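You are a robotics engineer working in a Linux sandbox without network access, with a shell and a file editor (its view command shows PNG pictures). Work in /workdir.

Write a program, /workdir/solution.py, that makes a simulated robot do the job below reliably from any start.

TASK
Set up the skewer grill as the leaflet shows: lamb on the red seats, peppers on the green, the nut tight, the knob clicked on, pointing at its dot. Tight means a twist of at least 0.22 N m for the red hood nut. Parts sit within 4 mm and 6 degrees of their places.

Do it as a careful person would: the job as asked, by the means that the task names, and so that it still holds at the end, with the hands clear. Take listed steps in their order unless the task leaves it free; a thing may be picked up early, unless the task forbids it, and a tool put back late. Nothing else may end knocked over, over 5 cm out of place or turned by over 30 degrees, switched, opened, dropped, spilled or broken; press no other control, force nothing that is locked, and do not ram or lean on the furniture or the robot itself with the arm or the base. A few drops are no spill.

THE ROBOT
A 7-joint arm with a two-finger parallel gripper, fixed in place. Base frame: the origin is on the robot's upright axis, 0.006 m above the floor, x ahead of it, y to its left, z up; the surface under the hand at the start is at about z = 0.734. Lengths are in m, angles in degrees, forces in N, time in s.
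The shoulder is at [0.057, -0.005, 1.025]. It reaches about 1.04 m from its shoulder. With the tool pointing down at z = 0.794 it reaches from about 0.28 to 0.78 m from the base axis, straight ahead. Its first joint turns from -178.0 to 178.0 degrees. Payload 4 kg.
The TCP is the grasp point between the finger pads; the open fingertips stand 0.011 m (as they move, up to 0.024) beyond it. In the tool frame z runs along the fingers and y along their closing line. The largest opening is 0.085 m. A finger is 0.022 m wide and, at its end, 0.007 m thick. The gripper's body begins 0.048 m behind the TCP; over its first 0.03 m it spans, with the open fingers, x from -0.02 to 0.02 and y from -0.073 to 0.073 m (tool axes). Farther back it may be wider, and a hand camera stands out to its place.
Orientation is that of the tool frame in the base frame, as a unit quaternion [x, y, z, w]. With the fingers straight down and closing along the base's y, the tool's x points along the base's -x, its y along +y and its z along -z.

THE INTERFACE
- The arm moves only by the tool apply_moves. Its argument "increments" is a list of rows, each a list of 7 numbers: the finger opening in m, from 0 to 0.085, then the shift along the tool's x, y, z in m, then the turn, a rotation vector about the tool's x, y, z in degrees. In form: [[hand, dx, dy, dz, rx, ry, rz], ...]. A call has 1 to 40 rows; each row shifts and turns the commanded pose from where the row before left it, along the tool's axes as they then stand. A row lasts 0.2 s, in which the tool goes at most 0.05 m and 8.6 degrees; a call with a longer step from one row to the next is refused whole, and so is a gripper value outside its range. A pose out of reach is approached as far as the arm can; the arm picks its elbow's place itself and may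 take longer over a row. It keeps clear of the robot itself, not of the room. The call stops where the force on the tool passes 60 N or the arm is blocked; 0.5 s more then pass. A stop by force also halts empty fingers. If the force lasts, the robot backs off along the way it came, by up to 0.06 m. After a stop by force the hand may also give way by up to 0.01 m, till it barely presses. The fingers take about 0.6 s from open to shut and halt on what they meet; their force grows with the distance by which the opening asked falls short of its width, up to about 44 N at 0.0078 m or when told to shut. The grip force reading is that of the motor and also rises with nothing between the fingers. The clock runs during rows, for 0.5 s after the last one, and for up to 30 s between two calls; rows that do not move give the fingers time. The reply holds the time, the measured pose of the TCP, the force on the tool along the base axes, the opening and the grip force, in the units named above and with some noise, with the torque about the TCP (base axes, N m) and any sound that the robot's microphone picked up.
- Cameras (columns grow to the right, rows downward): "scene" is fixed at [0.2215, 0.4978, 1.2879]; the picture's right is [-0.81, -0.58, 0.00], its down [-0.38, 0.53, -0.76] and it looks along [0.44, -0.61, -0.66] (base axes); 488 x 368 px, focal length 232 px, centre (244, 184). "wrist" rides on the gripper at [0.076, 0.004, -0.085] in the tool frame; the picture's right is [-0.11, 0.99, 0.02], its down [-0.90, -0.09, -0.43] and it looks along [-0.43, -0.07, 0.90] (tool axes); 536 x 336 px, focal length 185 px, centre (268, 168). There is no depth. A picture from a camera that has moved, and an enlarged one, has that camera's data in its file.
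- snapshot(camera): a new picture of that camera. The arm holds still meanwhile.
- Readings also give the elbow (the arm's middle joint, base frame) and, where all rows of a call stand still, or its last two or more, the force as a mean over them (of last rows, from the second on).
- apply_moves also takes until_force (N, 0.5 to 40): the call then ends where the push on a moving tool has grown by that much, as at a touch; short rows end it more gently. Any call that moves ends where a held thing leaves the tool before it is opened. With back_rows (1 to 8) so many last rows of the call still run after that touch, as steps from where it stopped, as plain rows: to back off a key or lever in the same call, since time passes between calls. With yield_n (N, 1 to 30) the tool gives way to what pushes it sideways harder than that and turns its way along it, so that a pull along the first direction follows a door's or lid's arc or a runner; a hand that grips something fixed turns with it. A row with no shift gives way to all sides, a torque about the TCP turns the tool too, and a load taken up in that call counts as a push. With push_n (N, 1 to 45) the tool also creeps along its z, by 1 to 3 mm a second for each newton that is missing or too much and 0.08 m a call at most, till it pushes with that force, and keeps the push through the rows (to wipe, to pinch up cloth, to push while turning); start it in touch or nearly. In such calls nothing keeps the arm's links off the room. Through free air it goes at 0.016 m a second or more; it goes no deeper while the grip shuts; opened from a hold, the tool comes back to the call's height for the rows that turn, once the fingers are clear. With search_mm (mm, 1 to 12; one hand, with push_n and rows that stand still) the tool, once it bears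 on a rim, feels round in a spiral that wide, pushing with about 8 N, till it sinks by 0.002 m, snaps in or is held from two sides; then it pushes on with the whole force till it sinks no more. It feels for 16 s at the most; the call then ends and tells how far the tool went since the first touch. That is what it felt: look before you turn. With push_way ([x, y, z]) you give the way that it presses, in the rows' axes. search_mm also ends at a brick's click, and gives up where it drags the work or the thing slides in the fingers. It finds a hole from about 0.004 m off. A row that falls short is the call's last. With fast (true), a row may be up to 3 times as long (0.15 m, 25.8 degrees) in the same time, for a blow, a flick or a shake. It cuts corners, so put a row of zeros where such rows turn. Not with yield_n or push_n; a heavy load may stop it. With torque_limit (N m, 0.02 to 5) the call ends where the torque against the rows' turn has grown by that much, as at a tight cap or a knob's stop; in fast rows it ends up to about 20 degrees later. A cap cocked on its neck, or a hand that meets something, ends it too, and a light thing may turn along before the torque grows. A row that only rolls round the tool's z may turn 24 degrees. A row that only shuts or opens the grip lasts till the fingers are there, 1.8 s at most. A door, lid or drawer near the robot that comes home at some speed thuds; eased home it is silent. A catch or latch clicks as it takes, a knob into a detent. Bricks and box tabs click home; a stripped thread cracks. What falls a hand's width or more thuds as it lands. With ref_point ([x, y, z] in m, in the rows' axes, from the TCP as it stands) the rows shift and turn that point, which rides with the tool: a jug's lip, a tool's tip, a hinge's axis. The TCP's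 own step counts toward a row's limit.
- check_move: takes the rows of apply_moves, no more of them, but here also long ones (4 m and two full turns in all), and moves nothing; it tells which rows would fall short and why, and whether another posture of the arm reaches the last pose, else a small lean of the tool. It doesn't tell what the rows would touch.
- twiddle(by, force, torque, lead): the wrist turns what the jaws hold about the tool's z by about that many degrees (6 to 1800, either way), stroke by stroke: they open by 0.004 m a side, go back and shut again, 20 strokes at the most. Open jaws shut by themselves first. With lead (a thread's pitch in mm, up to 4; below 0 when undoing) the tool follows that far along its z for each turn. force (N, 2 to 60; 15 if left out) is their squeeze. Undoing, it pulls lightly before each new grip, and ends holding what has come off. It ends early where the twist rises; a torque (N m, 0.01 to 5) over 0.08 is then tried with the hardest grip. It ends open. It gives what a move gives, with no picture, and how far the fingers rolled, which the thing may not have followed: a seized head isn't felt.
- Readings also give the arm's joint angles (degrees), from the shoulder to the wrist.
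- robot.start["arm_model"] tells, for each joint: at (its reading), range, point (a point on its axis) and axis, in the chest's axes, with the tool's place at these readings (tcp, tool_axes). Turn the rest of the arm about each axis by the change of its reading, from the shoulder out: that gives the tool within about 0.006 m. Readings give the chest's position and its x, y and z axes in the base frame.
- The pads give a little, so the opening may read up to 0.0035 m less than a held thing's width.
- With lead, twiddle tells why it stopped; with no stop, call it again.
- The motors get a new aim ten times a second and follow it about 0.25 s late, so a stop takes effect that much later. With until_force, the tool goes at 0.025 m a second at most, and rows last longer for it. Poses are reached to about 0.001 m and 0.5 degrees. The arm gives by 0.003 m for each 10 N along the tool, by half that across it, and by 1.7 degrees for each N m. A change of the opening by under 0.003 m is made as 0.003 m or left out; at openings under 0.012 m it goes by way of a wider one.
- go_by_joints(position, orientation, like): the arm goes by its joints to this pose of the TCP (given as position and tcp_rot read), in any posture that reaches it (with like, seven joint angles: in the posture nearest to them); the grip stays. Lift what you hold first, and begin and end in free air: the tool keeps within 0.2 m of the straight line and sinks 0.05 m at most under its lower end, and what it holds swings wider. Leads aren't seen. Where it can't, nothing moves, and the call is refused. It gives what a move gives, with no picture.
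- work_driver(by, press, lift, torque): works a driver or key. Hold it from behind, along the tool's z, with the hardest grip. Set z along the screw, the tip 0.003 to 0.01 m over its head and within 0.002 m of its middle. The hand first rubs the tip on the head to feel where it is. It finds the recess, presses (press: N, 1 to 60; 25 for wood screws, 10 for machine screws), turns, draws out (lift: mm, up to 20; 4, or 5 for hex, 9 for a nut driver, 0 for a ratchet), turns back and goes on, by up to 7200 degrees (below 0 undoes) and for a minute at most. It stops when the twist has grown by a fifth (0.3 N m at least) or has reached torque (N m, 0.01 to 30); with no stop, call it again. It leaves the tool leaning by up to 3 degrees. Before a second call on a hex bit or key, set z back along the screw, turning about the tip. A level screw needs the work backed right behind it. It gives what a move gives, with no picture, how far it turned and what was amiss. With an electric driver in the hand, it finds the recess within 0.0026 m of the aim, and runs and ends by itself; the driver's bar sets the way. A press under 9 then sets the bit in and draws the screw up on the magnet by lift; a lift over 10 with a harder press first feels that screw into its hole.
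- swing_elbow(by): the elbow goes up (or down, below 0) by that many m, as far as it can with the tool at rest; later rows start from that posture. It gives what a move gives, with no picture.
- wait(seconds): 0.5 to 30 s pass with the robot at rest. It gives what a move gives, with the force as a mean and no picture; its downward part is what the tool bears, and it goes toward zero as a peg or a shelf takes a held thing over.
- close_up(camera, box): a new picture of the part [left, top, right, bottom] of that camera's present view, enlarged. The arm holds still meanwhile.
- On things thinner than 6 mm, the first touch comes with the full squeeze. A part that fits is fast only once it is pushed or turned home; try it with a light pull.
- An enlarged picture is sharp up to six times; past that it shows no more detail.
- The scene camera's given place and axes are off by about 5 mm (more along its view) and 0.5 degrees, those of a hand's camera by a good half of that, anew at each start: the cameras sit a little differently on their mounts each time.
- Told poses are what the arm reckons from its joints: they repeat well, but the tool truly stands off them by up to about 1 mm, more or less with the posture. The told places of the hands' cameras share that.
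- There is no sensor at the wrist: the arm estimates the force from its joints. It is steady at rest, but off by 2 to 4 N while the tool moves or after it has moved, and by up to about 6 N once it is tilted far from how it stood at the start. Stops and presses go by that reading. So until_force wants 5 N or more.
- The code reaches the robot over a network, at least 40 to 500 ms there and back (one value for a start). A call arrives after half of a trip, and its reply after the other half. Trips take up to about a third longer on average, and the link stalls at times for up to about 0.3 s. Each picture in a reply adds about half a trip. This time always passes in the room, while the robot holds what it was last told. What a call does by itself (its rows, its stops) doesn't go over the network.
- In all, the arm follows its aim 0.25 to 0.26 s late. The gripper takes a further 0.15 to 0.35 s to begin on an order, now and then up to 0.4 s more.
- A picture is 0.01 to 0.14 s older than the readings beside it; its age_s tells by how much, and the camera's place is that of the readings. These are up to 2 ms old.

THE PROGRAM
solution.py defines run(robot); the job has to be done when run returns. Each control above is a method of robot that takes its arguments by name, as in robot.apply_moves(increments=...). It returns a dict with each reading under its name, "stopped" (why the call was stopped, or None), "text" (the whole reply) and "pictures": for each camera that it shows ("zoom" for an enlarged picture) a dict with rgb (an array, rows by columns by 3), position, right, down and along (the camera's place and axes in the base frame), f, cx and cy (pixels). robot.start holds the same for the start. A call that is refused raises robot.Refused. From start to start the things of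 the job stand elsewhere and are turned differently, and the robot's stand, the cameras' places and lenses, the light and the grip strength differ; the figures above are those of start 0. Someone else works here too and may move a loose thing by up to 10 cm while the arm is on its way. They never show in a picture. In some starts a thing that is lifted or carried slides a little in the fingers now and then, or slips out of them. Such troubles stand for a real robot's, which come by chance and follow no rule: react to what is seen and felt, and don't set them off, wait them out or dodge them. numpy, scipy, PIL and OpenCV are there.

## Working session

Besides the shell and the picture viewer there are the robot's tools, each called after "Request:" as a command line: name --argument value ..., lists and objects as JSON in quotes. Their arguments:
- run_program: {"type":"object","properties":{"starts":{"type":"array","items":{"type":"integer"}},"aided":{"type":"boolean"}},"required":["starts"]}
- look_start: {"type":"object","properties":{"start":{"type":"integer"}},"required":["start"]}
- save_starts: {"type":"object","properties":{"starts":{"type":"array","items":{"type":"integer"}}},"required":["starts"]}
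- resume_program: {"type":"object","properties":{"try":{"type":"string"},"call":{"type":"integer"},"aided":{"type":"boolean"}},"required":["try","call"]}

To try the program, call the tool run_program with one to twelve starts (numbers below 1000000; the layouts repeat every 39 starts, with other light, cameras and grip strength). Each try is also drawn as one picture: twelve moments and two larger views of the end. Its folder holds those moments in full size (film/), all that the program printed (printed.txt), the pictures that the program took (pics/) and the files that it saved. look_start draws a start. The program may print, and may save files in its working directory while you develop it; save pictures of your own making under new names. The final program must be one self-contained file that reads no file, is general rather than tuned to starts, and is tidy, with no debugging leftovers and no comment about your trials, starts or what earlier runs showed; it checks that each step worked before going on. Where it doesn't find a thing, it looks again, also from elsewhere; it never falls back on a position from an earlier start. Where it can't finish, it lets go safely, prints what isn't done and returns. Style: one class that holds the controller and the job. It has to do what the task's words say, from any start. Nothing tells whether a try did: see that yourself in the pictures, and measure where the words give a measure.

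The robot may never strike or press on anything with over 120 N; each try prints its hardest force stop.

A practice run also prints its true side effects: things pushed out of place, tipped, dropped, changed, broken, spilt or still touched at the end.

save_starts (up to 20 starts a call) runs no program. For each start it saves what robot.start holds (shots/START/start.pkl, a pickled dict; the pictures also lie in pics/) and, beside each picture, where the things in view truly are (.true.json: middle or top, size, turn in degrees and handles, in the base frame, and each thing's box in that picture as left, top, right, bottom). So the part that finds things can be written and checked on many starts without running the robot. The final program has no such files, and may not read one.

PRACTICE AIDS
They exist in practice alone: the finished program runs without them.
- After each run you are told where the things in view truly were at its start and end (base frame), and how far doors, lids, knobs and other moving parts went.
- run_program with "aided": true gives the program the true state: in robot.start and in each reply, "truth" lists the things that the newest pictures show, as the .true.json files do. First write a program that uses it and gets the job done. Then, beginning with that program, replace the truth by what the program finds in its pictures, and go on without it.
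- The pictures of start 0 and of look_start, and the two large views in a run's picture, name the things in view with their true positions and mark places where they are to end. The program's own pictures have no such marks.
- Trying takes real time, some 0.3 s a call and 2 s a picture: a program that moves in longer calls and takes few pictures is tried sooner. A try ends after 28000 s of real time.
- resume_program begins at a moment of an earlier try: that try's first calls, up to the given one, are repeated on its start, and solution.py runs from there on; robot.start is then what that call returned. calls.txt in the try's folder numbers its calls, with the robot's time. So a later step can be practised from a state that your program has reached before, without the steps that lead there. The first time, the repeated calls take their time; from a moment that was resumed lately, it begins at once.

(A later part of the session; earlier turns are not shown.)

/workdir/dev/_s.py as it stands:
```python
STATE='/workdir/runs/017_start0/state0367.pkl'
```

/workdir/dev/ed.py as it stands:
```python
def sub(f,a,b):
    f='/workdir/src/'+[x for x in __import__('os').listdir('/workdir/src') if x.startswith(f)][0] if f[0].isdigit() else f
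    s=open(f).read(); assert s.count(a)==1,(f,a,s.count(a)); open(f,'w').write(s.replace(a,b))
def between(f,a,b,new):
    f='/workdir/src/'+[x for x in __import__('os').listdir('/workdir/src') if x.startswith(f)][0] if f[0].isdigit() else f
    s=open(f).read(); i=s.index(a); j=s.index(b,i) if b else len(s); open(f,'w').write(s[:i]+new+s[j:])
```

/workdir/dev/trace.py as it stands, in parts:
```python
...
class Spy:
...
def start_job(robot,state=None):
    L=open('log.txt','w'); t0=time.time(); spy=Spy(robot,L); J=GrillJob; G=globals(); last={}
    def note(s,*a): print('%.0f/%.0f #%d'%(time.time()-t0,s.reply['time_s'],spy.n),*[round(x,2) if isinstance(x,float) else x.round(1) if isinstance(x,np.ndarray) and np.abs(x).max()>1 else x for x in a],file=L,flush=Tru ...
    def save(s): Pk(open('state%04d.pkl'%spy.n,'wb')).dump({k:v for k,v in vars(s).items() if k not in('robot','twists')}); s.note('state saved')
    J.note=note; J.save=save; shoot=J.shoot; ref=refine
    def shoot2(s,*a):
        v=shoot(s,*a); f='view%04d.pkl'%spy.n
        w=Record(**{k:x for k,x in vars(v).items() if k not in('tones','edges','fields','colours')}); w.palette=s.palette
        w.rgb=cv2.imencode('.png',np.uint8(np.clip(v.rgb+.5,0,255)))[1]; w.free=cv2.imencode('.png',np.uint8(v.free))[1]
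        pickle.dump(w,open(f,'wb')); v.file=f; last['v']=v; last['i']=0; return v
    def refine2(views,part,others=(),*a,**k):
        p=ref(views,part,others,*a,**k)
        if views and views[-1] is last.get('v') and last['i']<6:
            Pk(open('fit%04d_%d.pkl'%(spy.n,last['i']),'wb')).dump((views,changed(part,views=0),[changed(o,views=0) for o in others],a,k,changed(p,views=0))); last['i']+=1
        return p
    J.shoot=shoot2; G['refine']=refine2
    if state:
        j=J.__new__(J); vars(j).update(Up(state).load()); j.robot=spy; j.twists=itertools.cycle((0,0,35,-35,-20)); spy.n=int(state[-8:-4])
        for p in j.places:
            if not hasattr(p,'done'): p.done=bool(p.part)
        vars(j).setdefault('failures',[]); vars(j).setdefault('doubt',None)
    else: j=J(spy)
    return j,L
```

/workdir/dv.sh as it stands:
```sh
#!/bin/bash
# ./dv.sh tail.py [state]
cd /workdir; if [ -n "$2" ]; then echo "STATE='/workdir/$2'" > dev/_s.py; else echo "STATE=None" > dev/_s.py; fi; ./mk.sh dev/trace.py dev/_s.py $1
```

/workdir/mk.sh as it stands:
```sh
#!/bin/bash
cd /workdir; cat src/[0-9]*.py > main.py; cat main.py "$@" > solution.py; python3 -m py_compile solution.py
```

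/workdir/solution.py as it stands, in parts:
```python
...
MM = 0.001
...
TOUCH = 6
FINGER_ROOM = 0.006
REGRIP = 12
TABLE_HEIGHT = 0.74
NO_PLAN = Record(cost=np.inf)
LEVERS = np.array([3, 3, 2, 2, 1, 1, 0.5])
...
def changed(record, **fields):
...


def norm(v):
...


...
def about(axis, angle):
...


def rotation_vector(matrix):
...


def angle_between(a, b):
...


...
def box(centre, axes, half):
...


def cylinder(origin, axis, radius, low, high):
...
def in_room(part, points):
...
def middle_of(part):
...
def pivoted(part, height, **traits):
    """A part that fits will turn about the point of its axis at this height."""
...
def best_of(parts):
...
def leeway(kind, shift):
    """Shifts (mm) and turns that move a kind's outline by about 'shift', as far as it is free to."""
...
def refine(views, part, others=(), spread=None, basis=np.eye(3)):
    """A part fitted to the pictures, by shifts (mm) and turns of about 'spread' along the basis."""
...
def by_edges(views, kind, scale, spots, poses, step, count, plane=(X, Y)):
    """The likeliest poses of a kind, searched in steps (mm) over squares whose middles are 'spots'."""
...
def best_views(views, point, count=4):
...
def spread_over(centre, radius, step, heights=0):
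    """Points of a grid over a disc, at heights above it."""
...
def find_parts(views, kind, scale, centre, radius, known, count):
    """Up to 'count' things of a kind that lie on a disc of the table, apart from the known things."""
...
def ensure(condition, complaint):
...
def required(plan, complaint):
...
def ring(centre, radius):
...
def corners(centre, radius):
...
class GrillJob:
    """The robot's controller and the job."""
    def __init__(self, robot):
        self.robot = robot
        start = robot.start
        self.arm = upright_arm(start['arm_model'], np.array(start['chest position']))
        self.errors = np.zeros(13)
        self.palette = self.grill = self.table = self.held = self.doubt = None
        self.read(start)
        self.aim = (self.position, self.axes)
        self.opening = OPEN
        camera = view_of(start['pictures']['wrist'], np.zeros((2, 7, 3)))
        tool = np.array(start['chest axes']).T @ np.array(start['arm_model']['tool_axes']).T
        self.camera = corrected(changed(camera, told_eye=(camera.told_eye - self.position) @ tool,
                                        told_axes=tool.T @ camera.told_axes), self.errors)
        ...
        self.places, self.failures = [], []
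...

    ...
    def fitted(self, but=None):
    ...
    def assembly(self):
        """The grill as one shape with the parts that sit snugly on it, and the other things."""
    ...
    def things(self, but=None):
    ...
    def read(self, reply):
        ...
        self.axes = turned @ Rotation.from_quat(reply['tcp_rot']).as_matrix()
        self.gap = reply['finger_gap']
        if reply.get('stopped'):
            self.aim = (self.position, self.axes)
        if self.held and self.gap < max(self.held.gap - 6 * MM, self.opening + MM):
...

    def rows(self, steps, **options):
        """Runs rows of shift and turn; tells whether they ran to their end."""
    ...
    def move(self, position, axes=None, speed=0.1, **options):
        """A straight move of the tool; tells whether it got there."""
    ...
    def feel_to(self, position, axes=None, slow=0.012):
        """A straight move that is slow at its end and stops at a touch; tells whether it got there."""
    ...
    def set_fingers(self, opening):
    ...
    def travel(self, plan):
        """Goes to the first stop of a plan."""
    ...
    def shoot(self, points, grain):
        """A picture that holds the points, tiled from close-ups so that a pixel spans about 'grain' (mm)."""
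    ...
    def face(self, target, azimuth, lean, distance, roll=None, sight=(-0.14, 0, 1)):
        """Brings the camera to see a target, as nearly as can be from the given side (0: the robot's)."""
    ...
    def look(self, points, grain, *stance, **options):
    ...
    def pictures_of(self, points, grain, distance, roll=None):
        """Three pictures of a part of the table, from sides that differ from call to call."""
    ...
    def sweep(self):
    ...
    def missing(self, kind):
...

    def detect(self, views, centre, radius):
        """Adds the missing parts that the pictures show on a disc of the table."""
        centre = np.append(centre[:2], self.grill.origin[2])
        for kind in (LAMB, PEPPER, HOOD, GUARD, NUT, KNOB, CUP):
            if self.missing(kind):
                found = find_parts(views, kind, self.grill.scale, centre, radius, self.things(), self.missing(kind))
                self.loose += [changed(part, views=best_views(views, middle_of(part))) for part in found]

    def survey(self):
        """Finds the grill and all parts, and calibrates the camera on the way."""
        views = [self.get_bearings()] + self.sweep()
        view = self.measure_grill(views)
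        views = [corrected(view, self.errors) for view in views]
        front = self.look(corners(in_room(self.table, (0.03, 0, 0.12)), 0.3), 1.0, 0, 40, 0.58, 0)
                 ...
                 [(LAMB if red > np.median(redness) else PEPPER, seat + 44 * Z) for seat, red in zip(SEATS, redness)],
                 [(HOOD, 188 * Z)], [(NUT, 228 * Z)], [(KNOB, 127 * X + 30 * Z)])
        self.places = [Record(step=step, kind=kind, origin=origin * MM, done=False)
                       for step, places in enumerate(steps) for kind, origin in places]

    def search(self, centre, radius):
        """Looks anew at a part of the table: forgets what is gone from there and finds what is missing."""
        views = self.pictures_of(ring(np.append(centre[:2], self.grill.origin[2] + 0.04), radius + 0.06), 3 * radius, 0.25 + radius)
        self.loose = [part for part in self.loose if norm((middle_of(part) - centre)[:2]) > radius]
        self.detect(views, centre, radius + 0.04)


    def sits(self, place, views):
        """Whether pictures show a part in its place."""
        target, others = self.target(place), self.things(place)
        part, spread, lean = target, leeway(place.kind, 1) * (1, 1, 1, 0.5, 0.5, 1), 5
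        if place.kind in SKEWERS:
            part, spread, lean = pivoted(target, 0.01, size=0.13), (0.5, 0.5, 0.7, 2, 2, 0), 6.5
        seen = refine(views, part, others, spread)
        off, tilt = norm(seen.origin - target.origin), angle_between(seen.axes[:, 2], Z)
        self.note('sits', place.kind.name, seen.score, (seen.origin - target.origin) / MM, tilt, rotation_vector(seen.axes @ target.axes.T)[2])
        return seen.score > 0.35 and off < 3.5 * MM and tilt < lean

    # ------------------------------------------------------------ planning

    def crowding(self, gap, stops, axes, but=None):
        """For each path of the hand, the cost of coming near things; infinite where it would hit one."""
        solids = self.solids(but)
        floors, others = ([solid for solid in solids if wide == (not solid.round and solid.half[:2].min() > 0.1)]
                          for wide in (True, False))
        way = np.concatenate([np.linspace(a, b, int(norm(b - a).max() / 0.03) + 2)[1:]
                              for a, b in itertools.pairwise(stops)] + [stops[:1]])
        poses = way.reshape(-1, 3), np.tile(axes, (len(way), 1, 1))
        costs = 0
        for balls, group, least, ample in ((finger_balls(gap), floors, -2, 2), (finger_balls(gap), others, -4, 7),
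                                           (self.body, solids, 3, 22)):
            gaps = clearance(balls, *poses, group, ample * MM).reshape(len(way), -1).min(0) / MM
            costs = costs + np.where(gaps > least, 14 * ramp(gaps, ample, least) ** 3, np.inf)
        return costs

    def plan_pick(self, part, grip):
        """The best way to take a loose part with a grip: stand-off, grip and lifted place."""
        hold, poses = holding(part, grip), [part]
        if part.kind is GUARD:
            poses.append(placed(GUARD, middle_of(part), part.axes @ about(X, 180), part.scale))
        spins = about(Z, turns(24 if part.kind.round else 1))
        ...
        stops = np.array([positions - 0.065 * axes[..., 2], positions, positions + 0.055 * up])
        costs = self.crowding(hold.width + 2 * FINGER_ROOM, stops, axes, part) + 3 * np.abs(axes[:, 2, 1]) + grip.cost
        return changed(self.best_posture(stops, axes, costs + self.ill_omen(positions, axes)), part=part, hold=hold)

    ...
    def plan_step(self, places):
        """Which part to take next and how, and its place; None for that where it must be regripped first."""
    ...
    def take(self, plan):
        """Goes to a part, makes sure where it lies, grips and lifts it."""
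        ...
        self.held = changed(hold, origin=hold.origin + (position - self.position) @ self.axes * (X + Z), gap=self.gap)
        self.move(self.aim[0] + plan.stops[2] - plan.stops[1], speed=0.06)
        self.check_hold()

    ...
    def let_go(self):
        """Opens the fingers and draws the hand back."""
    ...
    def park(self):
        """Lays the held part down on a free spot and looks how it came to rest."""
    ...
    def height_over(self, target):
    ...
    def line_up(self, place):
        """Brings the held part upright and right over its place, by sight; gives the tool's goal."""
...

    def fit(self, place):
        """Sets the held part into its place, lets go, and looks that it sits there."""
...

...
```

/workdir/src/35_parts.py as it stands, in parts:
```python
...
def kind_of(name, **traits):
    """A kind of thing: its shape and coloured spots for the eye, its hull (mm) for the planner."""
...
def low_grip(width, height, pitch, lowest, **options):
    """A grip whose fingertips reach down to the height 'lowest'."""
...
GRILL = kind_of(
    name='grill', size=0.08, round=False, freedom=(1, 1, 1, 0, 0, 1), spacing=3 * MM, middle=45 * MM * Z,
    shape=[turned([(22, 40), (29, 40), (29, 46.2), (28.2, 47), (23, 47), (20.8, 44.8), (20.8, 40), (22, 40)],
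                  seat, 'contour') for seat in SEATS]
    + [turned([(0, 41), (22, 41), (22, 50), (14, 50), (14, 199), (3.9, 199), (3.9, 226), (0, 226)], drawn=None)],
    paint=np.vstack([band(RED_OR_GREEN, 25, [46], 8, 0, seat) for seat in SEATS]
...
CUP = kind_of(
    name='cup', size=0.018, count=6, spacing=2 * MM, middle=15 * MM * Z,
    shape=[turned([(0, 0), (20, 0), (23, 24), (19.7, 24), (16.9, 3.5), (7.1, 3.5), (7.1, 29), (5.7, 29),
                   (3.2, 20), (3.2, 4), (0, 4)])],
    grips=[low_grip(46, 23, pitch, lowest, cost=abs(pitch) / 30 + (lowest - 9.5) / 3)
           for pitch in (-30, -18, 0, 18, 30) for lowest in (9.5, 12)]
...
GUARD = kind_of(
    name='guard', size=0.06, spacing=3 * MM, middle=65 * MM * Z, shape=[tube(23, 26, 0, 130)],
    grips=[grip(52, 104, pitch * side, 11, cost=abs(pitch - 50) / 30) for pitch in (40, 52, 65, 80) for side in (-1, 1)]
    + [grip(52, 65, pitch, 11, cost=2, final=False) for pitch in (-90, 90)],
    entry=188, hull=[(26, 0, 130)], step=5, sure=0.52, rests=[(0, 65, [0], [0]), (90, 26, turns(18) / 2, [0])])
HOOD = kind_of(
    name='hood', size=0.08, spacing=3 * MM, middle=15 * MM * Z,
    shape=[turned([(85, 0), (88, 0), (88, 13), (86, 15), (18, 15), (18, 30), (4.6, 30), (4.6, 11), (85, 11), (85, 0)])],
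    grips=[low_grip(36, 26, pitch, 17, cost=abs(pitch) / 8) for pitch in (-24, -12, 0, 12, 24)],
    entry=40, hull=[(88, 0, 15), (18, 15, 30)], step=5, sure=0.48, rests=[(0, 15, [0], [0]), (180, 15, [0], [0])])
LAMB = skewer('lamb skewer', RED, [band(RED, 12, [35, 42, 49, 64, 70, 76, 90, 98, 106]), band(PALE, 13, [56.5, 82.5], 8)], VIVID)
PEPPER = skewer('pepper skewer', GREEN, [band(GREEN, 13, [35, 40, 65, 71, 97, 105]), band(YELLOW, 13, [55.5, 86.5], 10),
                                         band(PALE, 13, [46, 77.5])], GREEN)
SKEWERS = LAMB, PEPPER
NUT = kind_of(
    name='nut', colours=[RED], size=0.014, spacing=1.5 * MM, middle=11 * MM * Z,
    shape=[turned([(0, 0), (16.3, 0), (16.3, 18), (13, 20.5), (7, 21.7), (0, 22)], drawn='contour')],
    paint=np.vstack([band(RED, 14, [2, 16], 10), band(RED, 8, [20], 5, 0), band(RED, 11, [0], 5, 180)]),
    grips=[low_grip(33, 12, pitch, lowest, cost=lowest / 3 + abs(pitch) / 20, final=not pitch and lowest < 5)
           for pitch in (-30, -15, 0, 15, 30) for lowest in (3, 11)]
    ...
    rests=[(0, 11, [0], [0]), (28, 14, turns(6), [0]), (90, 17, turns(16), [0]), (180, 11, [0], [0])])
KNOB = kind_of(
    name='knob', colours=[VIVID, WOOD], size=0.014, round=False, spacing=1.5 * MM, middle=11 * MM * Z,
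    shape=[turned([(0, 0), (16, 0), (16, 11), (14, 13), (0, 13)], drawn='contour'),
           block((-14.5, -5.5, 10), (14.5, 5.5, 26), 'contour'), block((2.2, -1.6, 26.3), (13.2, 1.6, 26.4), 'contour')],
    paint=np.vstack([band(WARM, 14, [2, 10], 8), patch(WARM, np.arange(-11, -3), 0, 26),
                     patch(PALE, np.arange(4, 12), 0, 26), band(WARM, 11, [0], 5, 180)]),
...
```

```bash
cd /workdir && ./lg 018_start0 | grep -v -e '^chest' -e '^elbow' -e '^tcp_rot' -e snapshot -e '^force' | cut -c1-400
```

```text
== 018_start0
 call 368 apply_moves {'stopped': 'touch'} F [0.8, -1.8, -1.3]
#368 height -1.91
#369 [{'name': 'red hood nut', 'centre': [0.547, 0.021, 0.98], 'yaw': 118.0, 'tilt': 0, 'foot_top_z': [0.969, 0.991]}]
#374 [{'name': 'red hood nut', 'centre': [0.547, 0.021, 0.98], 'yaw': 118.0, 'tilt': 0, 'foot_top_z': [0.969, 0.991]}]
#376 0.82 [-0.447 -0.548 -0.002]
#376 1.08 [2.5 24.7 0. 72. -0. 83.3 40.6]
 call 381 twiddle {'fingers rolled': 970.0, 'strokes': 6} F [0.6, -2.1, 0.3]
#381 time_s: 620.1
position: [0.5463, 0.0212, 0.991]
mean force: [0.62, -2.12, 0.29]
torque: [0.21, -0.01, 0.17]
finger_gap: 0.0513
finger_force: 0.1
joint angles: [41.4, 40.8, 72.9, 83.9, -39.5, 83.7, -175.3]
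fingers rolled: 970.0
strokes: 6
#382 [{'name': 'red hood nut', 'centre': [0.547, 0.021, 0.977], 'yaw': -132.0, 'tilt': 0, 'foot_top_z': [0.965, 0.988]}]
 call 383 twiddle {'fingers rolled': 720.0, 'strokes': 5} F [0.7, -1.3, -0.6]
#383 time_s: 683.5
position: [0.5461, 0.0214, 0.989]
mean force: [0.8, -1.31, -0.44]
torque: [0.1, 0.06, -0.11]
finger_gap: 0.0513
finger_force: 0.1
joint angles: [41.6, 40.9, 72.9, 84.3, -39.6, 83.2, -175.4]
fingers rolled: 720.0
strokes: 5
#384 [{'name': 'red hood nut', 'centre': [0.547, 0.021, 0.974], 'yaw': -132.0, 'tilt': 0, 'foot_top_z': [0.963, 0.985]}]
 call 385 twiddle {'fingers rolled': 720.0, 'strokes': 5} F [0.5, 0.1, -0.7]
#385 time_s: 746.3
position: [0.5466, 0.0213, 0.9874]
mean force: [0.52, 0.14, -0.87]
torque: [-0.08, -0.01, -0.11]
finger_gap: 0.0513
finger_force: 0.0
joint angles: [41.5, 41.2, 73.1, 84.3, -39.9, 83.3, -175.4]
fingers rolled: 720.0
strokes: 5
#386 [{'name': 'red hood nut', 'centre': [0.547, 0.021, 0.971], 'yaw': -132.0, 'tilt': 0, 'foot_top_z': [0.96, 0.983]}]
 call 387 twiddle {'stopped': 'the twist at the wrist rose to the torque asked for', 'fingers rolled': 41.0, 'strokes': 2} F [0.2, -0.5, -0.6]
#387 time_s: 770.9
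position: [0.5467, 0.0212, 0.9877]
mean force: [0.19, -0.39, -0.67]
torque: [0.01, -0.17, -0.04]
finger_gap: 0.0513
finger_force: 0.1
joint angles: [16.9, 27.5, 23.2, 83.0, -11.5, 71.7, -16.8]
fingers rolled: 41.0
strokes: 2
stopped: the twist at the wrist rose to the torque asked for
#388 [{'name': 'red hood nut', 'centre': [0.547, 0.021, 0.971], 'yaw': 170.0, 'tilt': 0, 'foot_top_z': [0.96, 0.983]}]
#390 time_s: 773.9
position: [0.5467, 0.0212, 0.9877]
mean force: [0.13, -0.47, -0.35]
torque: [-0.02, -0.31, -0.01]
finger_gap: 0.0339
finger_force: 43.4
joint angles: [16.9, 27.5, 23.2, 83.0, -11.5, 71.7, -16.8]
 call 391 apply_moves {'stopped': 'stopped in row 3: the torque grew by the amount asked; the commanded pose is now the measured one'} F [-0.4, -0.4, 0.1]
#391 time_s: 775.3
position: [0.5467, 0.0212, 0.9877]
torque: [0.03, -0.17, -0.23]
finger_gap: 0.0339
finger_force: 43.1
joint angles: [16.9, 27.5, 23.3, 83.0, -11.5, 71.7, -17.0]
joints allow a turn about the tool's z of: [200.0, -250.0]
stopped in row 3: the torque grew by the amount asked; the commanded pose is now the measured one
#392 [{'name': 'red hood nut', 'centre': [0.547, 0.021, 0.971], 'yaw': 170.0, 'tilt': 0, 'foot_top_z': [0.96, 0.983]}]
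#396 sits nut 0.73 [2.2 -2.2 -4.2] 2.96 -0.01
```

```bash
cd /workdir && cat > dev/t_nut2.py <<'E'

def run(robot):
    j,L=start_job(robot,STATE)
    def tr(*names):
        j.note([(t['name'][:7],t['yaw'],t['centre']) for t in j.robot.snapshot(camera='scene')['truth'] if any(n == t['name'] for n in names)])
    try:
        for tq in (.35,.45,.6,.8,1.0,1.3,1.7,2.5):
            r=j.robot.twiddle(by=40,force=15,torque=tq,lead=1.25); j.note(tq,r['torque']); tr('red hood nut','skewer grill')
    except BaseException: traceback.print_exc(file=L); j.save()
    L.close()
E
./dv.sh dev/t_nut2.py runs/018_start0/state0388.pkl
```

```text
(no output)
```

Request:
resume_program --try "018_start0" --call 388 --aided true

```text
start 0: the program ran to its end; ended at 855 s after 16 calls; force stops 0; side effects: the hand isn't clear of grill nut; picture: runs/019_start0/film.png
truly, at the start (base frame, m): skewer grill middle [0.521, 0.03, 0.852], turned -107.0 degrees; drip cup middle [0.497, 0.352, 0.759], turned 123.0 degrees; drip cup middle [0.457, 0.277, 0.756], turned -84.0 degrees; drip cup middle [0.51, 0.171, 0.759], turned 109.0 degrees; drip cup middle [0.638, 0.31, 0.759], turned -11.0 degrees; drip cup middle [0.572, 0.265, 0.759], turned -74.0 degrees; drip cup middle [0.571, 0.164, 0.759], turned 69.0 degrees; lamb skewer middle [0.622, -0.175, 0.822], turned -106.0 degrees; pepper skewer middle [0.584, -0.312, 0.822], turned -133.0 degrees; lamb skewer middle [0.589, -0.209, 0.822], turned -110.0 degrees; pepper skewer middle [0.499, -0.303, 0.762], turned 7.0 degrees; lamb skewer middle [0.655, -0.293, 0.75], turned 20.0 degrees; pepper skewer middle [0.682, -0.395, 0.751], turned -77.0 degrees; heater guard middle [0.809, 0.316, 0.801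], turned -164.0 degrees; grill hood middle [0.362, -0.246, 0.76], turned 12.0 degrees; red hood nut middle [0.764, 0.164, 0.745], turned 103.0 degrees
truly, at the end (base frame, m): skewer grill middle [0.521, 0.029, 0.852], turned -107.0 degrees; drip cup middle [0.501, 0.069, 0.791], turned -128.0 degrees; drip cup middle [0.483, 0.006, 0.791], turned 171.0 degrees; drip cup middle [0.528, -0.042, 0.791], turned 138.0 degrees; drip cup middle [0.568, 0.084, 0.791], turned -23.0 degrees; drip cup middle [0.611, 0.036, 0.791], turned 77.0 degrees; lamb skewer middle [0.622, -0.175, 0.822], turned -106.0 degrees; pepper skewer middle [0.584, -0.312, 0.822], turned -133.0 degrees; lamb skewer middle [0.589, -0.209, 0.822], turned -110.0 degrees; pepper skewer middle [0.499, -0.303, 0.762], turned 7.0 degrees; lamb skewer middle [0.655, -0.293, 0.75], turned 20.0 degrees; pepper skewer middle [0.682, -0.395, 0.751], turned -77.0 degrees; heater guard middle [0.547, 0.022, 0.843], turned -146.0 degrees; grill hood middle [0.546, 0.021, 0.944], turned 49.0 degrees; red hood nut middle [0.547, 0.021, 0.971], turned 161.0 degrees; orange timer knob middle [0.421, 0.06, 0.779], turned -108.0 degrees
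```

```bash
cd /workdir && ./lg 019_start0 | grep -v -e snapshot | cut -c1-300
```

```text
== 019_start0
 call 389 twiddle {'stopped': 'the twist at the wrist rose to the torque asked for', 'fingers rolled': 0.0, 'strokes': 2} F [0.8, -1.1, -1.8]
#389 0.35 [0.01, 0.09, 0.09]
#390 [('skewer ', -107.0, [0.521, 0.029, 0.852]), ('red hoo', 167.0, [0.547, 0.021, 0.971])]
 call 391 twiddle {'stopped': 'the twist at the wrist rose to the torque asked for', 'fingers rolled': 1.0, 'strokes': 2} F [-0.4, -0.5, 0.4]
#391 0.45 [0.07, -0.06, 0.16]
#392 [('skewer ', -107.0, [0.521, 0.029, 0.852]), ('red hoo', 164.0, [0.547, 0.021, 0.971])]
 call 393 twiddle {'stopped': 'the twist at the wrist rose to the torque asked for', 'fingers rolled': 1.0, 'strokes': 2} F [-0.7, -1.6, -0.1]
#393 0.6 [0.2, -0.2, -0.14]
#394 [('skewer ', -107.0, [0.521, 0.029, 0.852]), ('red hoo', 162.0, [0.547, 0.021, 0.971])]
 call 395 twiddle {'fingers rolled': 40.0, 'strokes': 2} F [1.5, -0.5, -0.2]
#395 0.8 [0.12, 0.21, -0.1]
#396 [('skewer ', -107.0, [0.521, 0.029, 0.852]), ('red hoo', 162.0, [0.547, 0.021, 0.971])]
 call 397 twiddle {'fingers rolled': 40.0, 'strokes': 1} F [1.1, 0.0, -1.9]
#397 1.0 [-0.16, -0.03, -0.21]
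#398 [('skewer ', -107.0, [0.521, 0.029, 0.852]), ('red hoo', 162.0, [0.547, 0.021, 0.971])]
 call 399 twiddle {'fingers rolled': 40.0, 'strokes': 1} F [0.7, -0.3, -0.6]
#399 1.3 [-0.21, -0.06, 0.02]
#400 [('skewer ', -107.0, [0.521, 0.029, 0.852]), ('red hoo', 161.0, [0.547, 0.021, 0.971])]
 call 401 twiddle {'fingers rolled': 40.0, 'strokes': 1} F [1.1, -0.2, -0.5]
#401 1.7 [-0.1, 0.04, -0.06]
#402 [('skewer ', -107.0, [0.521, 0.029, 0.852]), ('red hoo', 161.0, [0.547, 0.021, 0.971])]
 call 403 twiddle {'fingers rolled': 40.0, 'strokes': 1} F [1.1, -0.5, 0.0]
#403 2.5 [0.08, 0.18, 0.13]
#404 [('skewer ', -107.0, [0.521, 0.029, 0.852]), ('red hoo', 161.0, [0.547, 0.021, 0.971])]
```

```bash
cd /workdir
python3 - <<'E'
exec(open('dev/ed.py').read())
sub('35',"cost=lowest / 3 + abs(pitch) / 20, final=not pitch and lowest < 5)","cost=lowest / 3 + abs(pitch) / 20)")
sub('35',"KNOB = kind_of(","SCREWING_GRIP = low_grip(33, 12, 0, 4)\nKNOB = kind_of(")
s=open('src/35_parts.py').read().rstrip('\n')+"\nPARTS = LAMB, PEPPER, HOOD, GUARD, NUT, KNOB, CUP\n\n"; open('src/35_parts.py','w').write(s)
sub('00',"REGRIP = 12\n","REGRIP = 12\nTHREAD_LEAD = 1.25\n")
sub('50',"""        self.gap = reply['finger_gap']
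""","""        self.gap = reply['finger_gap']
        self.sounds += str(reply.get('heard', ''))
""")
sub('50',"""self.doubt = None
        self.read(start)""","""self.doubt = None
        self.sounds = ''
        self.read(start)""")
between('60',"    def detect(","    def survey(",'''    def detect(self, views, centre, radius):
        """Adds the missing parts that the pictures show on a disc of the table, or on the grill there."""
        levels = [(np.append(centre[:2], self.grill.origin[2]), radius)]
        if self.places and norm((centre - self.grill.origin)[:2]) < radius + 0.1:
            levels.append((in_room(self.grill, (0.02, 0, 0.034)), 0.13))
            levels += [(part.origin + 0.012 * Z, 0.08) for part in self.fitted() if part.kind is HOOD]
        for level, kind in itertools.product(levels, PARTS):
            if self.missing(kind) > 0:
                found = find_parts(views, kind, self.grill.scale, *level, self.things(), self.missing(kind))
                self.loose += [changed(part, views=best_views(views, middle_of(part))) for part in found]
                self.note('found', kind.name, *[(middle_of(part), round(part.score, 2), round(angle_between(part.axes[:, 2], Z))) for part in found] * bool(self.places)) if self.places else 0

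''')
sub('60',"[(NUT, 228 * Z)]","[(NUT, 226.3 * Z)]")
sub('60',"origin=origin * MM, done=False)","origin=origin * MM, done=False, fast=False)")
between('60',"    def search(",None,'''    def search(self, centre, radius):
        """Looks anew at a part of the table: forgets what is gone from there and finds what is missing."""
        area = ring(np.append(centre[:2], self.grill.origin[2] + 0.04), radius + 0.06)
        self.unknown.append(cylinder(area.mean(0), Z, radius + 0.06, -0.04, 0.12))
        views = self.pictures_of(area, 3 * radius, 0.27 + radius)
        self.unknown.pop()
        self.loose = [part for part in self.loose if norm((middle_of(part) - centre)[:2]) > radius]
        self.detect(views, centre, radius + 0.04)

    def search_table(self):
        """Looks anew at the whole table."""
        self.unknown = [box(self.table.origin, self.table.axes, (0.47, 0.6, 0.17))]
        views = self.sweep()
        self.unknown = []
        self.loose = [part for part in self.loose if norm((middle_of(part) - self.grill.origin)[:2]) < 0.12]
        self.detect(views, in_room(self.table, (-0.23, 0, 0)), 0.62)

    def sits(self, place, views):
        """Whether pictures show a part in its place."""
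        target, others = self.target(place), self.things(place)
        part, spread, lean = target, leeway(place.kind, 1) * (1, 1, 1, 0.5, 0.5, 1), 5
        if place.kind in SKEWERS:
            part, spread, lean = pivoted(target, 0.01, size=0.13), (0.5, 0.5, 0.7, 2, 2, 0), 6.5
        seen = refine(views, part, others, spread)
        off, tilt = norm(seen.origin - target.origin), angle_between(seen.axes[:, 2], Z)
        self.note('sits', place.kind.name, seen.score, (seen.origin - target.origin) / MM, tilt)
        return seen.score > 0.35 and off < 3.5 * MM and tilt < lean

    def pinned(self, place):
        """Whether a fitted part is fastened, or held in its place by a later one."""
        return place.done and (place.fast or any(
            other.done and other.step > place.step and (other.kind is HOOD or norm((other.origin - place.origin)[:2]) < MM)
            for other in self.places))

    def inspect(self):
        """Looks at the grill from all sides: where it stands, and which parts sit in their places."""
        twist, whole = next(self.twists) / 2, corners(in_room(self.grill, 0.11 * Z), 0.17)
        views = [self.look(whole, 0.45, azimuth + twist, lean, 0.36)
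                 for azimuth, lean in ((0, 35), (-95, 38), (180, 22), (95, 38))]
        grill, others = self.assembly()
        seen = refine(views, grill, others, (1.5, 1.5, 0, 0, 0, 1))
        if seen.score < 0.35:
            poses = [(axes, grill.scale * GRILL.middle) for axes in about(Z, np.arange(-40, 41, 5)) @ grill.axes]
            seen = best_of([seen] + [refine(views, rough, (), (4, 4, 0, 0, 0, 3)) for rough in
                                     by_edges(views, grill.kind, grill.scale, spread_over(grill.origin, 0.15, 0.1), poses, 5, 4)])
        self.note('inspect', seen.score, (seen.origin - grill.origin) / MM, rotation_vector(seen.axes @ grill.axes.T)[2])
        ensure(seen.score > 0.25, 'the grill was not found again')
        if norm(in_room(seen, 0.1 * np.eye(3)) - in_room(grill, 0.1 * np.eye(3))).max() > 1.5 * MM:
            self.grill = changed(self.grill, origin=seen.origin, axes=seen.axes)
        self.unknown = []
        step = self.next_step()
        for place in self.places:
            if place.step <= step and not self.pinned(place):
                place.done = self.sits(place, views)
        return views
''')
sub('70',"""        self.move(self.aim[0] + plan.stops[2] - plan.stops[1], speed=0.06)
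""","""        lifted = self.aim[0] + plan.stops[2] - plan.stops[1]
        if not self.move(lifted, speed=0.025, until_force=12):
            self.move(position, speed=0.025, until_force=2 * TOUCH + 12)
            self.let_go()
            raise RuntimeError(f'the {part.kind.name} is caught')
""")
between('70',"    def fit(",None,'''    def press_down(self, force, search):
        self.rows(np.zeros((3, 6)), push_n=force, search_mm=search, push_way=(-self.axes[2]).tolist())

    def clicked(self):
        return 'snap' in self.sounds or 'click' in self.sounds

    def insert(self, place):
        """Lowers the held part into its place; tells whether it went home, and else lifts it again."""
        position, axes = self.line_up(place)
        target, above = self.target(place), self.aim[0]
        self.sounds = ''
        if self.feel_to(position + max(place.kind.entry * target.scale - 6, 0) * MM * Z, slow=0.02):
            self.feel_to(position - 7 * MM * Z, slow=0.014)
        self.note('height', self.height_over(target) / MM)
        if self.height_over(target) > 5 * MM and place.kind not in SKEWERS:
            self.press_down(10, 4)
            self.feel_to(self.position - (self.height_over(target) + 7 * MM) * Z, axes)
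            self.note('searched', self.height_over(target) / MM)
        home = abs(self.height_over(target)) < 5 * MM
        if home and place.kind is KNOB:
            for force in (30, 45):
                if not self.clicked():
                    self.press_down(force, 2)
            home = place.fast = self.clicked()
        if not home:
            self.failures.append((position, axes))
            self.move(self.position * (X + Y) + (above[2] + 0.01) * Z, axes, 0.04)
        return home

    def confirm(self, place):
        """Lets go of a part and looks that it sits in its place."""
        self.let_go()
        place.done = True
        view = self.shoot(corners(middle_of(self.target(place)), 0.04 + place.kind.size), 0.4)
        ensure(self.sits(place, [view]), f'the {place.kind.name} does not seem to sit in its place')

    def tighten(self, place):
        """Grips the nut on its stud from straight above and screws it down until it is tight."""
        plan = required(self.plan_pick(self.target(place), SCREWING_GRIP, place), 'the nut cannot be reached')
        self.travel(plan)
        self.set_fingers(plan.hold.width + 2 * FINGER_ROOM)
        self.doubt = plan.stops[1]
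        ensure(self.sits(place, [self.shoot(corners(plan.stops[1], 0.05), 0.3)]), 'the nut is not on its stud')
        ensure(self.feel_to(plan.stops[1]), 'the fingers met something over the nut')
        rolled, stop = 0, None
        while not stop and rolled < 4000:
            reply = self.read(self.robot.twiddle(by=720, torque=0.42 if rolled < 2800 else 0.3, lead=THREAD_LEAD))
            rolled, stop = rolled + max(reply['fingers rolled'], 90), reply['stopped']
        self.note('rolled', rolled)
        self.aim = (self.position, self.axes)
        place.origin = max(place.origin[2] - rolled / 360 * THREAD_LEAD * MM, 218 * MM) * Z
        self.confirm(place)
        place.fast = 'torque' in str(stop) and place.origin[2] < 220 * MM
        ensure(place.fast, 'the nut did not come tight')

    # ------------------------------------------------------------ the job

    def open_places(self):
        return [place for place in self.places if not place.done or (place.kind in (NUT, KNOB) and not place.fast)]

    def next_step(self):
        return min([place.step for place in self.open_places()], default=np.inf)

    def step(self):
        """Fits one more part, in the leaflet's order, or brings one nearer to that."""
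        places = [place for place in self.open_places() if place.step == self.next_step()]
        if places[0].done and places[0].kind is NUT:
            self.tighten(places[0])
            return
        plan = self.plan_step(places)
        self.note('PLAN', plan.part.kind.name, plan.part.origin, plan.cost, plan.place and plan.place.origin, plan.hold.axes[:, 2])
        self.take(plan)
        if not plan.place:
            self.park()
            return
        ensure(any(self.insert(plan.place) for _ in range(3)), f'the {plan.part.kind.name} did not go home')
        self.confirm(plan.place)
        if len(places) == 1 and plan.part.kind in SKEWERS:
            self.inspect()

    def recover(self):
        """Empties the hand and looks anew at what may have changed."""
        doubt = self.doubt
        if self.held:
            self.park()
        self.inspect()
        if doubt is not None:
            self.search(doubt, 0.17)
        if any(self.missing(kind) > 0 for kind in PARTS):
            self.search_table()
        self.doubt = None

    def work(self):
        """Goes through the steps; after a mishap it takes stock and goes on, as long as that gets it further."""
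        upset, least, patience = False, np.inf, 0
        while patience < 12 and (not self.places or self.open_places() or upset):
            try:
                self.save()
                if not self.places:
                    self.survey()
                    self.note(' '.join('%s:%.2f/%.0f'%(p.kind.name[:3],p.score,angle_between(p.axes[:,2],Z)) for p in self.things()), self.grill.scale)
                    upset = any(self.missing(kind) > 0 for kind in PARTS)
                elif upset:
                    self.recover()
                    upset = False
                else:
                    self.step()
            except (RuntimeError, self.robot.Refused) as mishap:
                print(f'Mishap: {mishap}.')
                self.note('MISHAP', mishap)
                upset = True
            left = len(self.open_places()) if self.places else np.inf
            least, patience = (left, 0) if left < least else (least, patience + 1)

    def leave(self):
        """Sets down what the hand may still hold, and takes the hand clear of everything."""
        try:
            if self.held:
                self.park()
            if self.grill:
                self.face(middle_of(self.grill), 0, 30, 0.5)
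        except (RuntimeError, self.robot.Refused):
            if self.held:
                self.held = None
                self.feel_to(self.position * (X + Y) + self.grill.origin * Z)
                self.let_go()
            self.move(self.position + 0.1 * Z, until_force=2 * TOUCH)

    def run(self):
        self.work()
        self.leave()
        undone = [place.kind.name for place in self.open_places()] if self.places else ['everything']
        print('Not done: ' + ', '.join(undone) if undone else 'The grill is set up.')


def run(robot):
    GrillJob(robot).run()
''')
sub('65',"def plan_pick(self, part, grip):","def plan_pick(self, part, grip, place=None):")
sub('65',"stops, axes, part) + 3","stops, axes, place or part) + 3")
E
cat > dev/go.py <<'E'

def run(robot):
    j,L=start_job(robot,STATE)
    try: j.run()
    except BaseException: traceback.print_exc(file=L)
    j.save(); j.note('END',[p.kind.name for p in j.open_places()])
    try:
        if j.places and not j.open_places():
            for az in (-90,0,90): j.look(corners(in_room(j.grill,.11*Z),.19),.45,az,62,.38)
    except BaseException: traceback.print_exc(file=L)
    L.close()
E
sed -i "s/if not hasattr(p,'done'): p.done=bool(p.part)/vars(p).setdefault('fast',False)/; s/vars(j).setdefault('doubt',None)/vars(j).setdefault('doubt',None); vars(j).setdefault('sounds','')/" dev/trace.py
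./dv.sh dev/go.py; python3 -c "import ast;ast.parse(open('solution.py').read())"; df -h . | tail -1; du -sh runs; free -g
```

```text
/dev/vda        252G  2.3G   79G   3% /
834M	runs
               total        used        free      shared  buff/cache   available
Mem:               3           0           3           0           0           3
Swap:              0           0           0
```

Request:
run_program --starts '[1,11]'

```text
start 1: the program ran to its end; ended at 2603 s after 3693 calls; force stops 0; side effects: none; picture: runs/020_start1/film.png
truly, at the start (base frame, m): skewer grill middle [0.572, 0.248, 0.852], turned -90.0 degrees; drip cup middle [0.405, 0.53, 0.767], turned 100.0 degrees; drip cup middle [0.357, 0.498, 0.767], turned 58.0 degrees; drip cup middle [0.366, 0.383, 0.767], turned -30.0 degrees; drip cup middle [0.455, 0.631, 0.756], turned -145.0 degrees; drip cup middle [0.461, 0.495, 0.767], turned 4.0 degrees; drip cup middle [0.505, 0.419, 0.767], turned 32.0 degrees; lamb skewer middle [0.606, 0.106, 0.824], turned -84.0 degrees; pepper skewer middle [0.631, -0.026, 0.824], turned -88.0 degrees; lamb skewer middle [0.687, 0.07, 0.756], turned -148.0 degrees; pepper skewer middle [0.702, -0.096, 0.757], turned 150.0 degrees; lamb skewer middle [0.63, 0.018, 0.824], turned -88.0 degrees; pepper skewer middle [0.627, -0.164, 0.757], turned 74.0 degrees; heater guard middle [0.656, 0.534, 0.804], turned -27.0 degrees; grill hood middle [0.426, -0.057, 0.765], turned 16.0 degrees; red hood nut middle [0.626, 0.421, 0.762], turned 148.0 degrees
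truly, at the end (base frame, m): skewer grill middle [0.572, 0.248, 0.852], turned -90.0 degrees; drip cup middle [0.545, 0.216, 0.795], turned 4.0 degrees; drip cup middle [0.596, 0.31, 0.795], turned -16.0 degrees; drip cup middle [0.543, 0.279, 0.795], turned 156.0 degrees; drip cup middle [0.599, 0.187, 0.795], turned -117.0 degrees; drip cup middle [0.652, 0.218, 0.795], turned 0.0 degrees; lamb skewer middle [0.599, 0.184, 0.857], turned -64.0 degrees; pepper skewer middle [0.652, 0.215, 0.857], turned -83.0 degrees; lamb skewer middle [0.687, 0.07, 0.756], turned -148.0 degrees; pepper skewer middle [0.543, 0.22, 0.857], turned -78.0 degrees; lamb skewer middle [0.65, 0.284, 0.857], turned -86.0 degrees; pepper skewer middle [0.595, 0.315, 0.857], turned -45.0 degrees; heater guard middle [0.599, 0.248, 0.843], turned -60.0 degrees; grill hood middle [0.427, -0.057, 0.765], turned 16.0 degrees; red hood nut middle [0.626, 0.421, 0.762], turned 148.0 degrees; orange timer knob middle [0.563, 0.453, 0.764], turned -50.0 degrees
Mishap: maximum recursion depth exceeded.
Mishap: things near the pepper skewer are not where they were.
Mishap: no lamb skewer can be gripped.
Mishap: no lamb skewer can be gripped.
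Mishap: no lamb skewer can be gripped.
Mishap: no lamb skewer can be gripped.
Mishap: no lamb skewer can be gripped.
Mishap: no lamb skewer can be gripped.
Not done: lamb skewer, hood, nut, knob

start 11: the program ran to its end; ended at 2221 s after 1154 calls; force stops 0; side effects: none; picture: runs/020_start11/film.png
truly, at the start (base frame, m): skewer grill middle [0.577, 0.102, 0.857], turned -67.0 degrees; drip cup middle [0.402, 0.478, 0.769], turned 110.0 degrees; drip cup middle [0.449, 0.4, 0.774], turned -100.0 degrees; drip cup middle [0.468, 0.286, 0.774], turned 93.0 degrees; drip cup middle [0.468, 0.468, 0.774], turned -95.0 degrees; drip cup middle [0.549, 0.392, 0.774], turned -169.0 degrees; drip cup middle [0.547, 0.307, 0.774], turned -21.0 degrees; lamb skewer middle [0.693, -0.198, 0.829], turned -76.0 degrees; pepper skewer middle [0.789, -0.177, 0.765], turned 163.0 degrees; lamb skewer middle [0.767, -0.064, 0.764], turned 60.0 degrees; pepper skewer middle [0.682, -0.035, 0.83], turned -79.0 degrees; lamb skewer middle [0.698, -0.119, 0.83], turned -59.0 degrees; pepper skewer middle [0.723, -0.246, 0.83], turned -81.0 degrees; heater guard middle [0.652, 0.596, 0.774], turned -171.0 degrees; grill hood middle [0.535, -0.278, 0.773], turned 103.0 degrees; red hood nut middle [0.649, 0.355, 0.77], turned 84.0 degrees
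truly, at the end (base frame, m): skewer grill middle [0.575, 0.102, 0.857], turned -68.0 degrees; drip cup middle [0.537, 0.119, 0.802], turned 41.0 degrees; drip cup middle [0.575, 0.167, 0.802], turned -96.0 degrees; drip cup middle [0.561, 0.064, 0.802], turned -83.0 degrees; drip cup middle [0.622, 0.055, 0.802], turned 121.0 degrees; lamb skewer middle [0.621, 0.051, 0.862], turned 91.0 degrees; pepper skewer middle [0.559, 0.061, 0.862], turned -15.0 degrees; lamb skewer middle [0.534, 0.122, 0.862], turned 26.0 degrees; pepper skewer middle [0.573, 0.17, 0.862], turned 173.0 degrees; heater guard middle [0.599, 0.111, 0.849], turned -166.0 degrees; grill hood middle [0.598, 0.11, 0.942], turned 173.0 degrees; red hood nut middle [0.598, 0.111, 0.967], turned 46.0 degrees; orange timer knob middle [0.469, 0.286, 0.771], turned -133.0 degrees
Mishap: the arm has no free way.
Mishap: the arm has no free way.
Not done: knob
```

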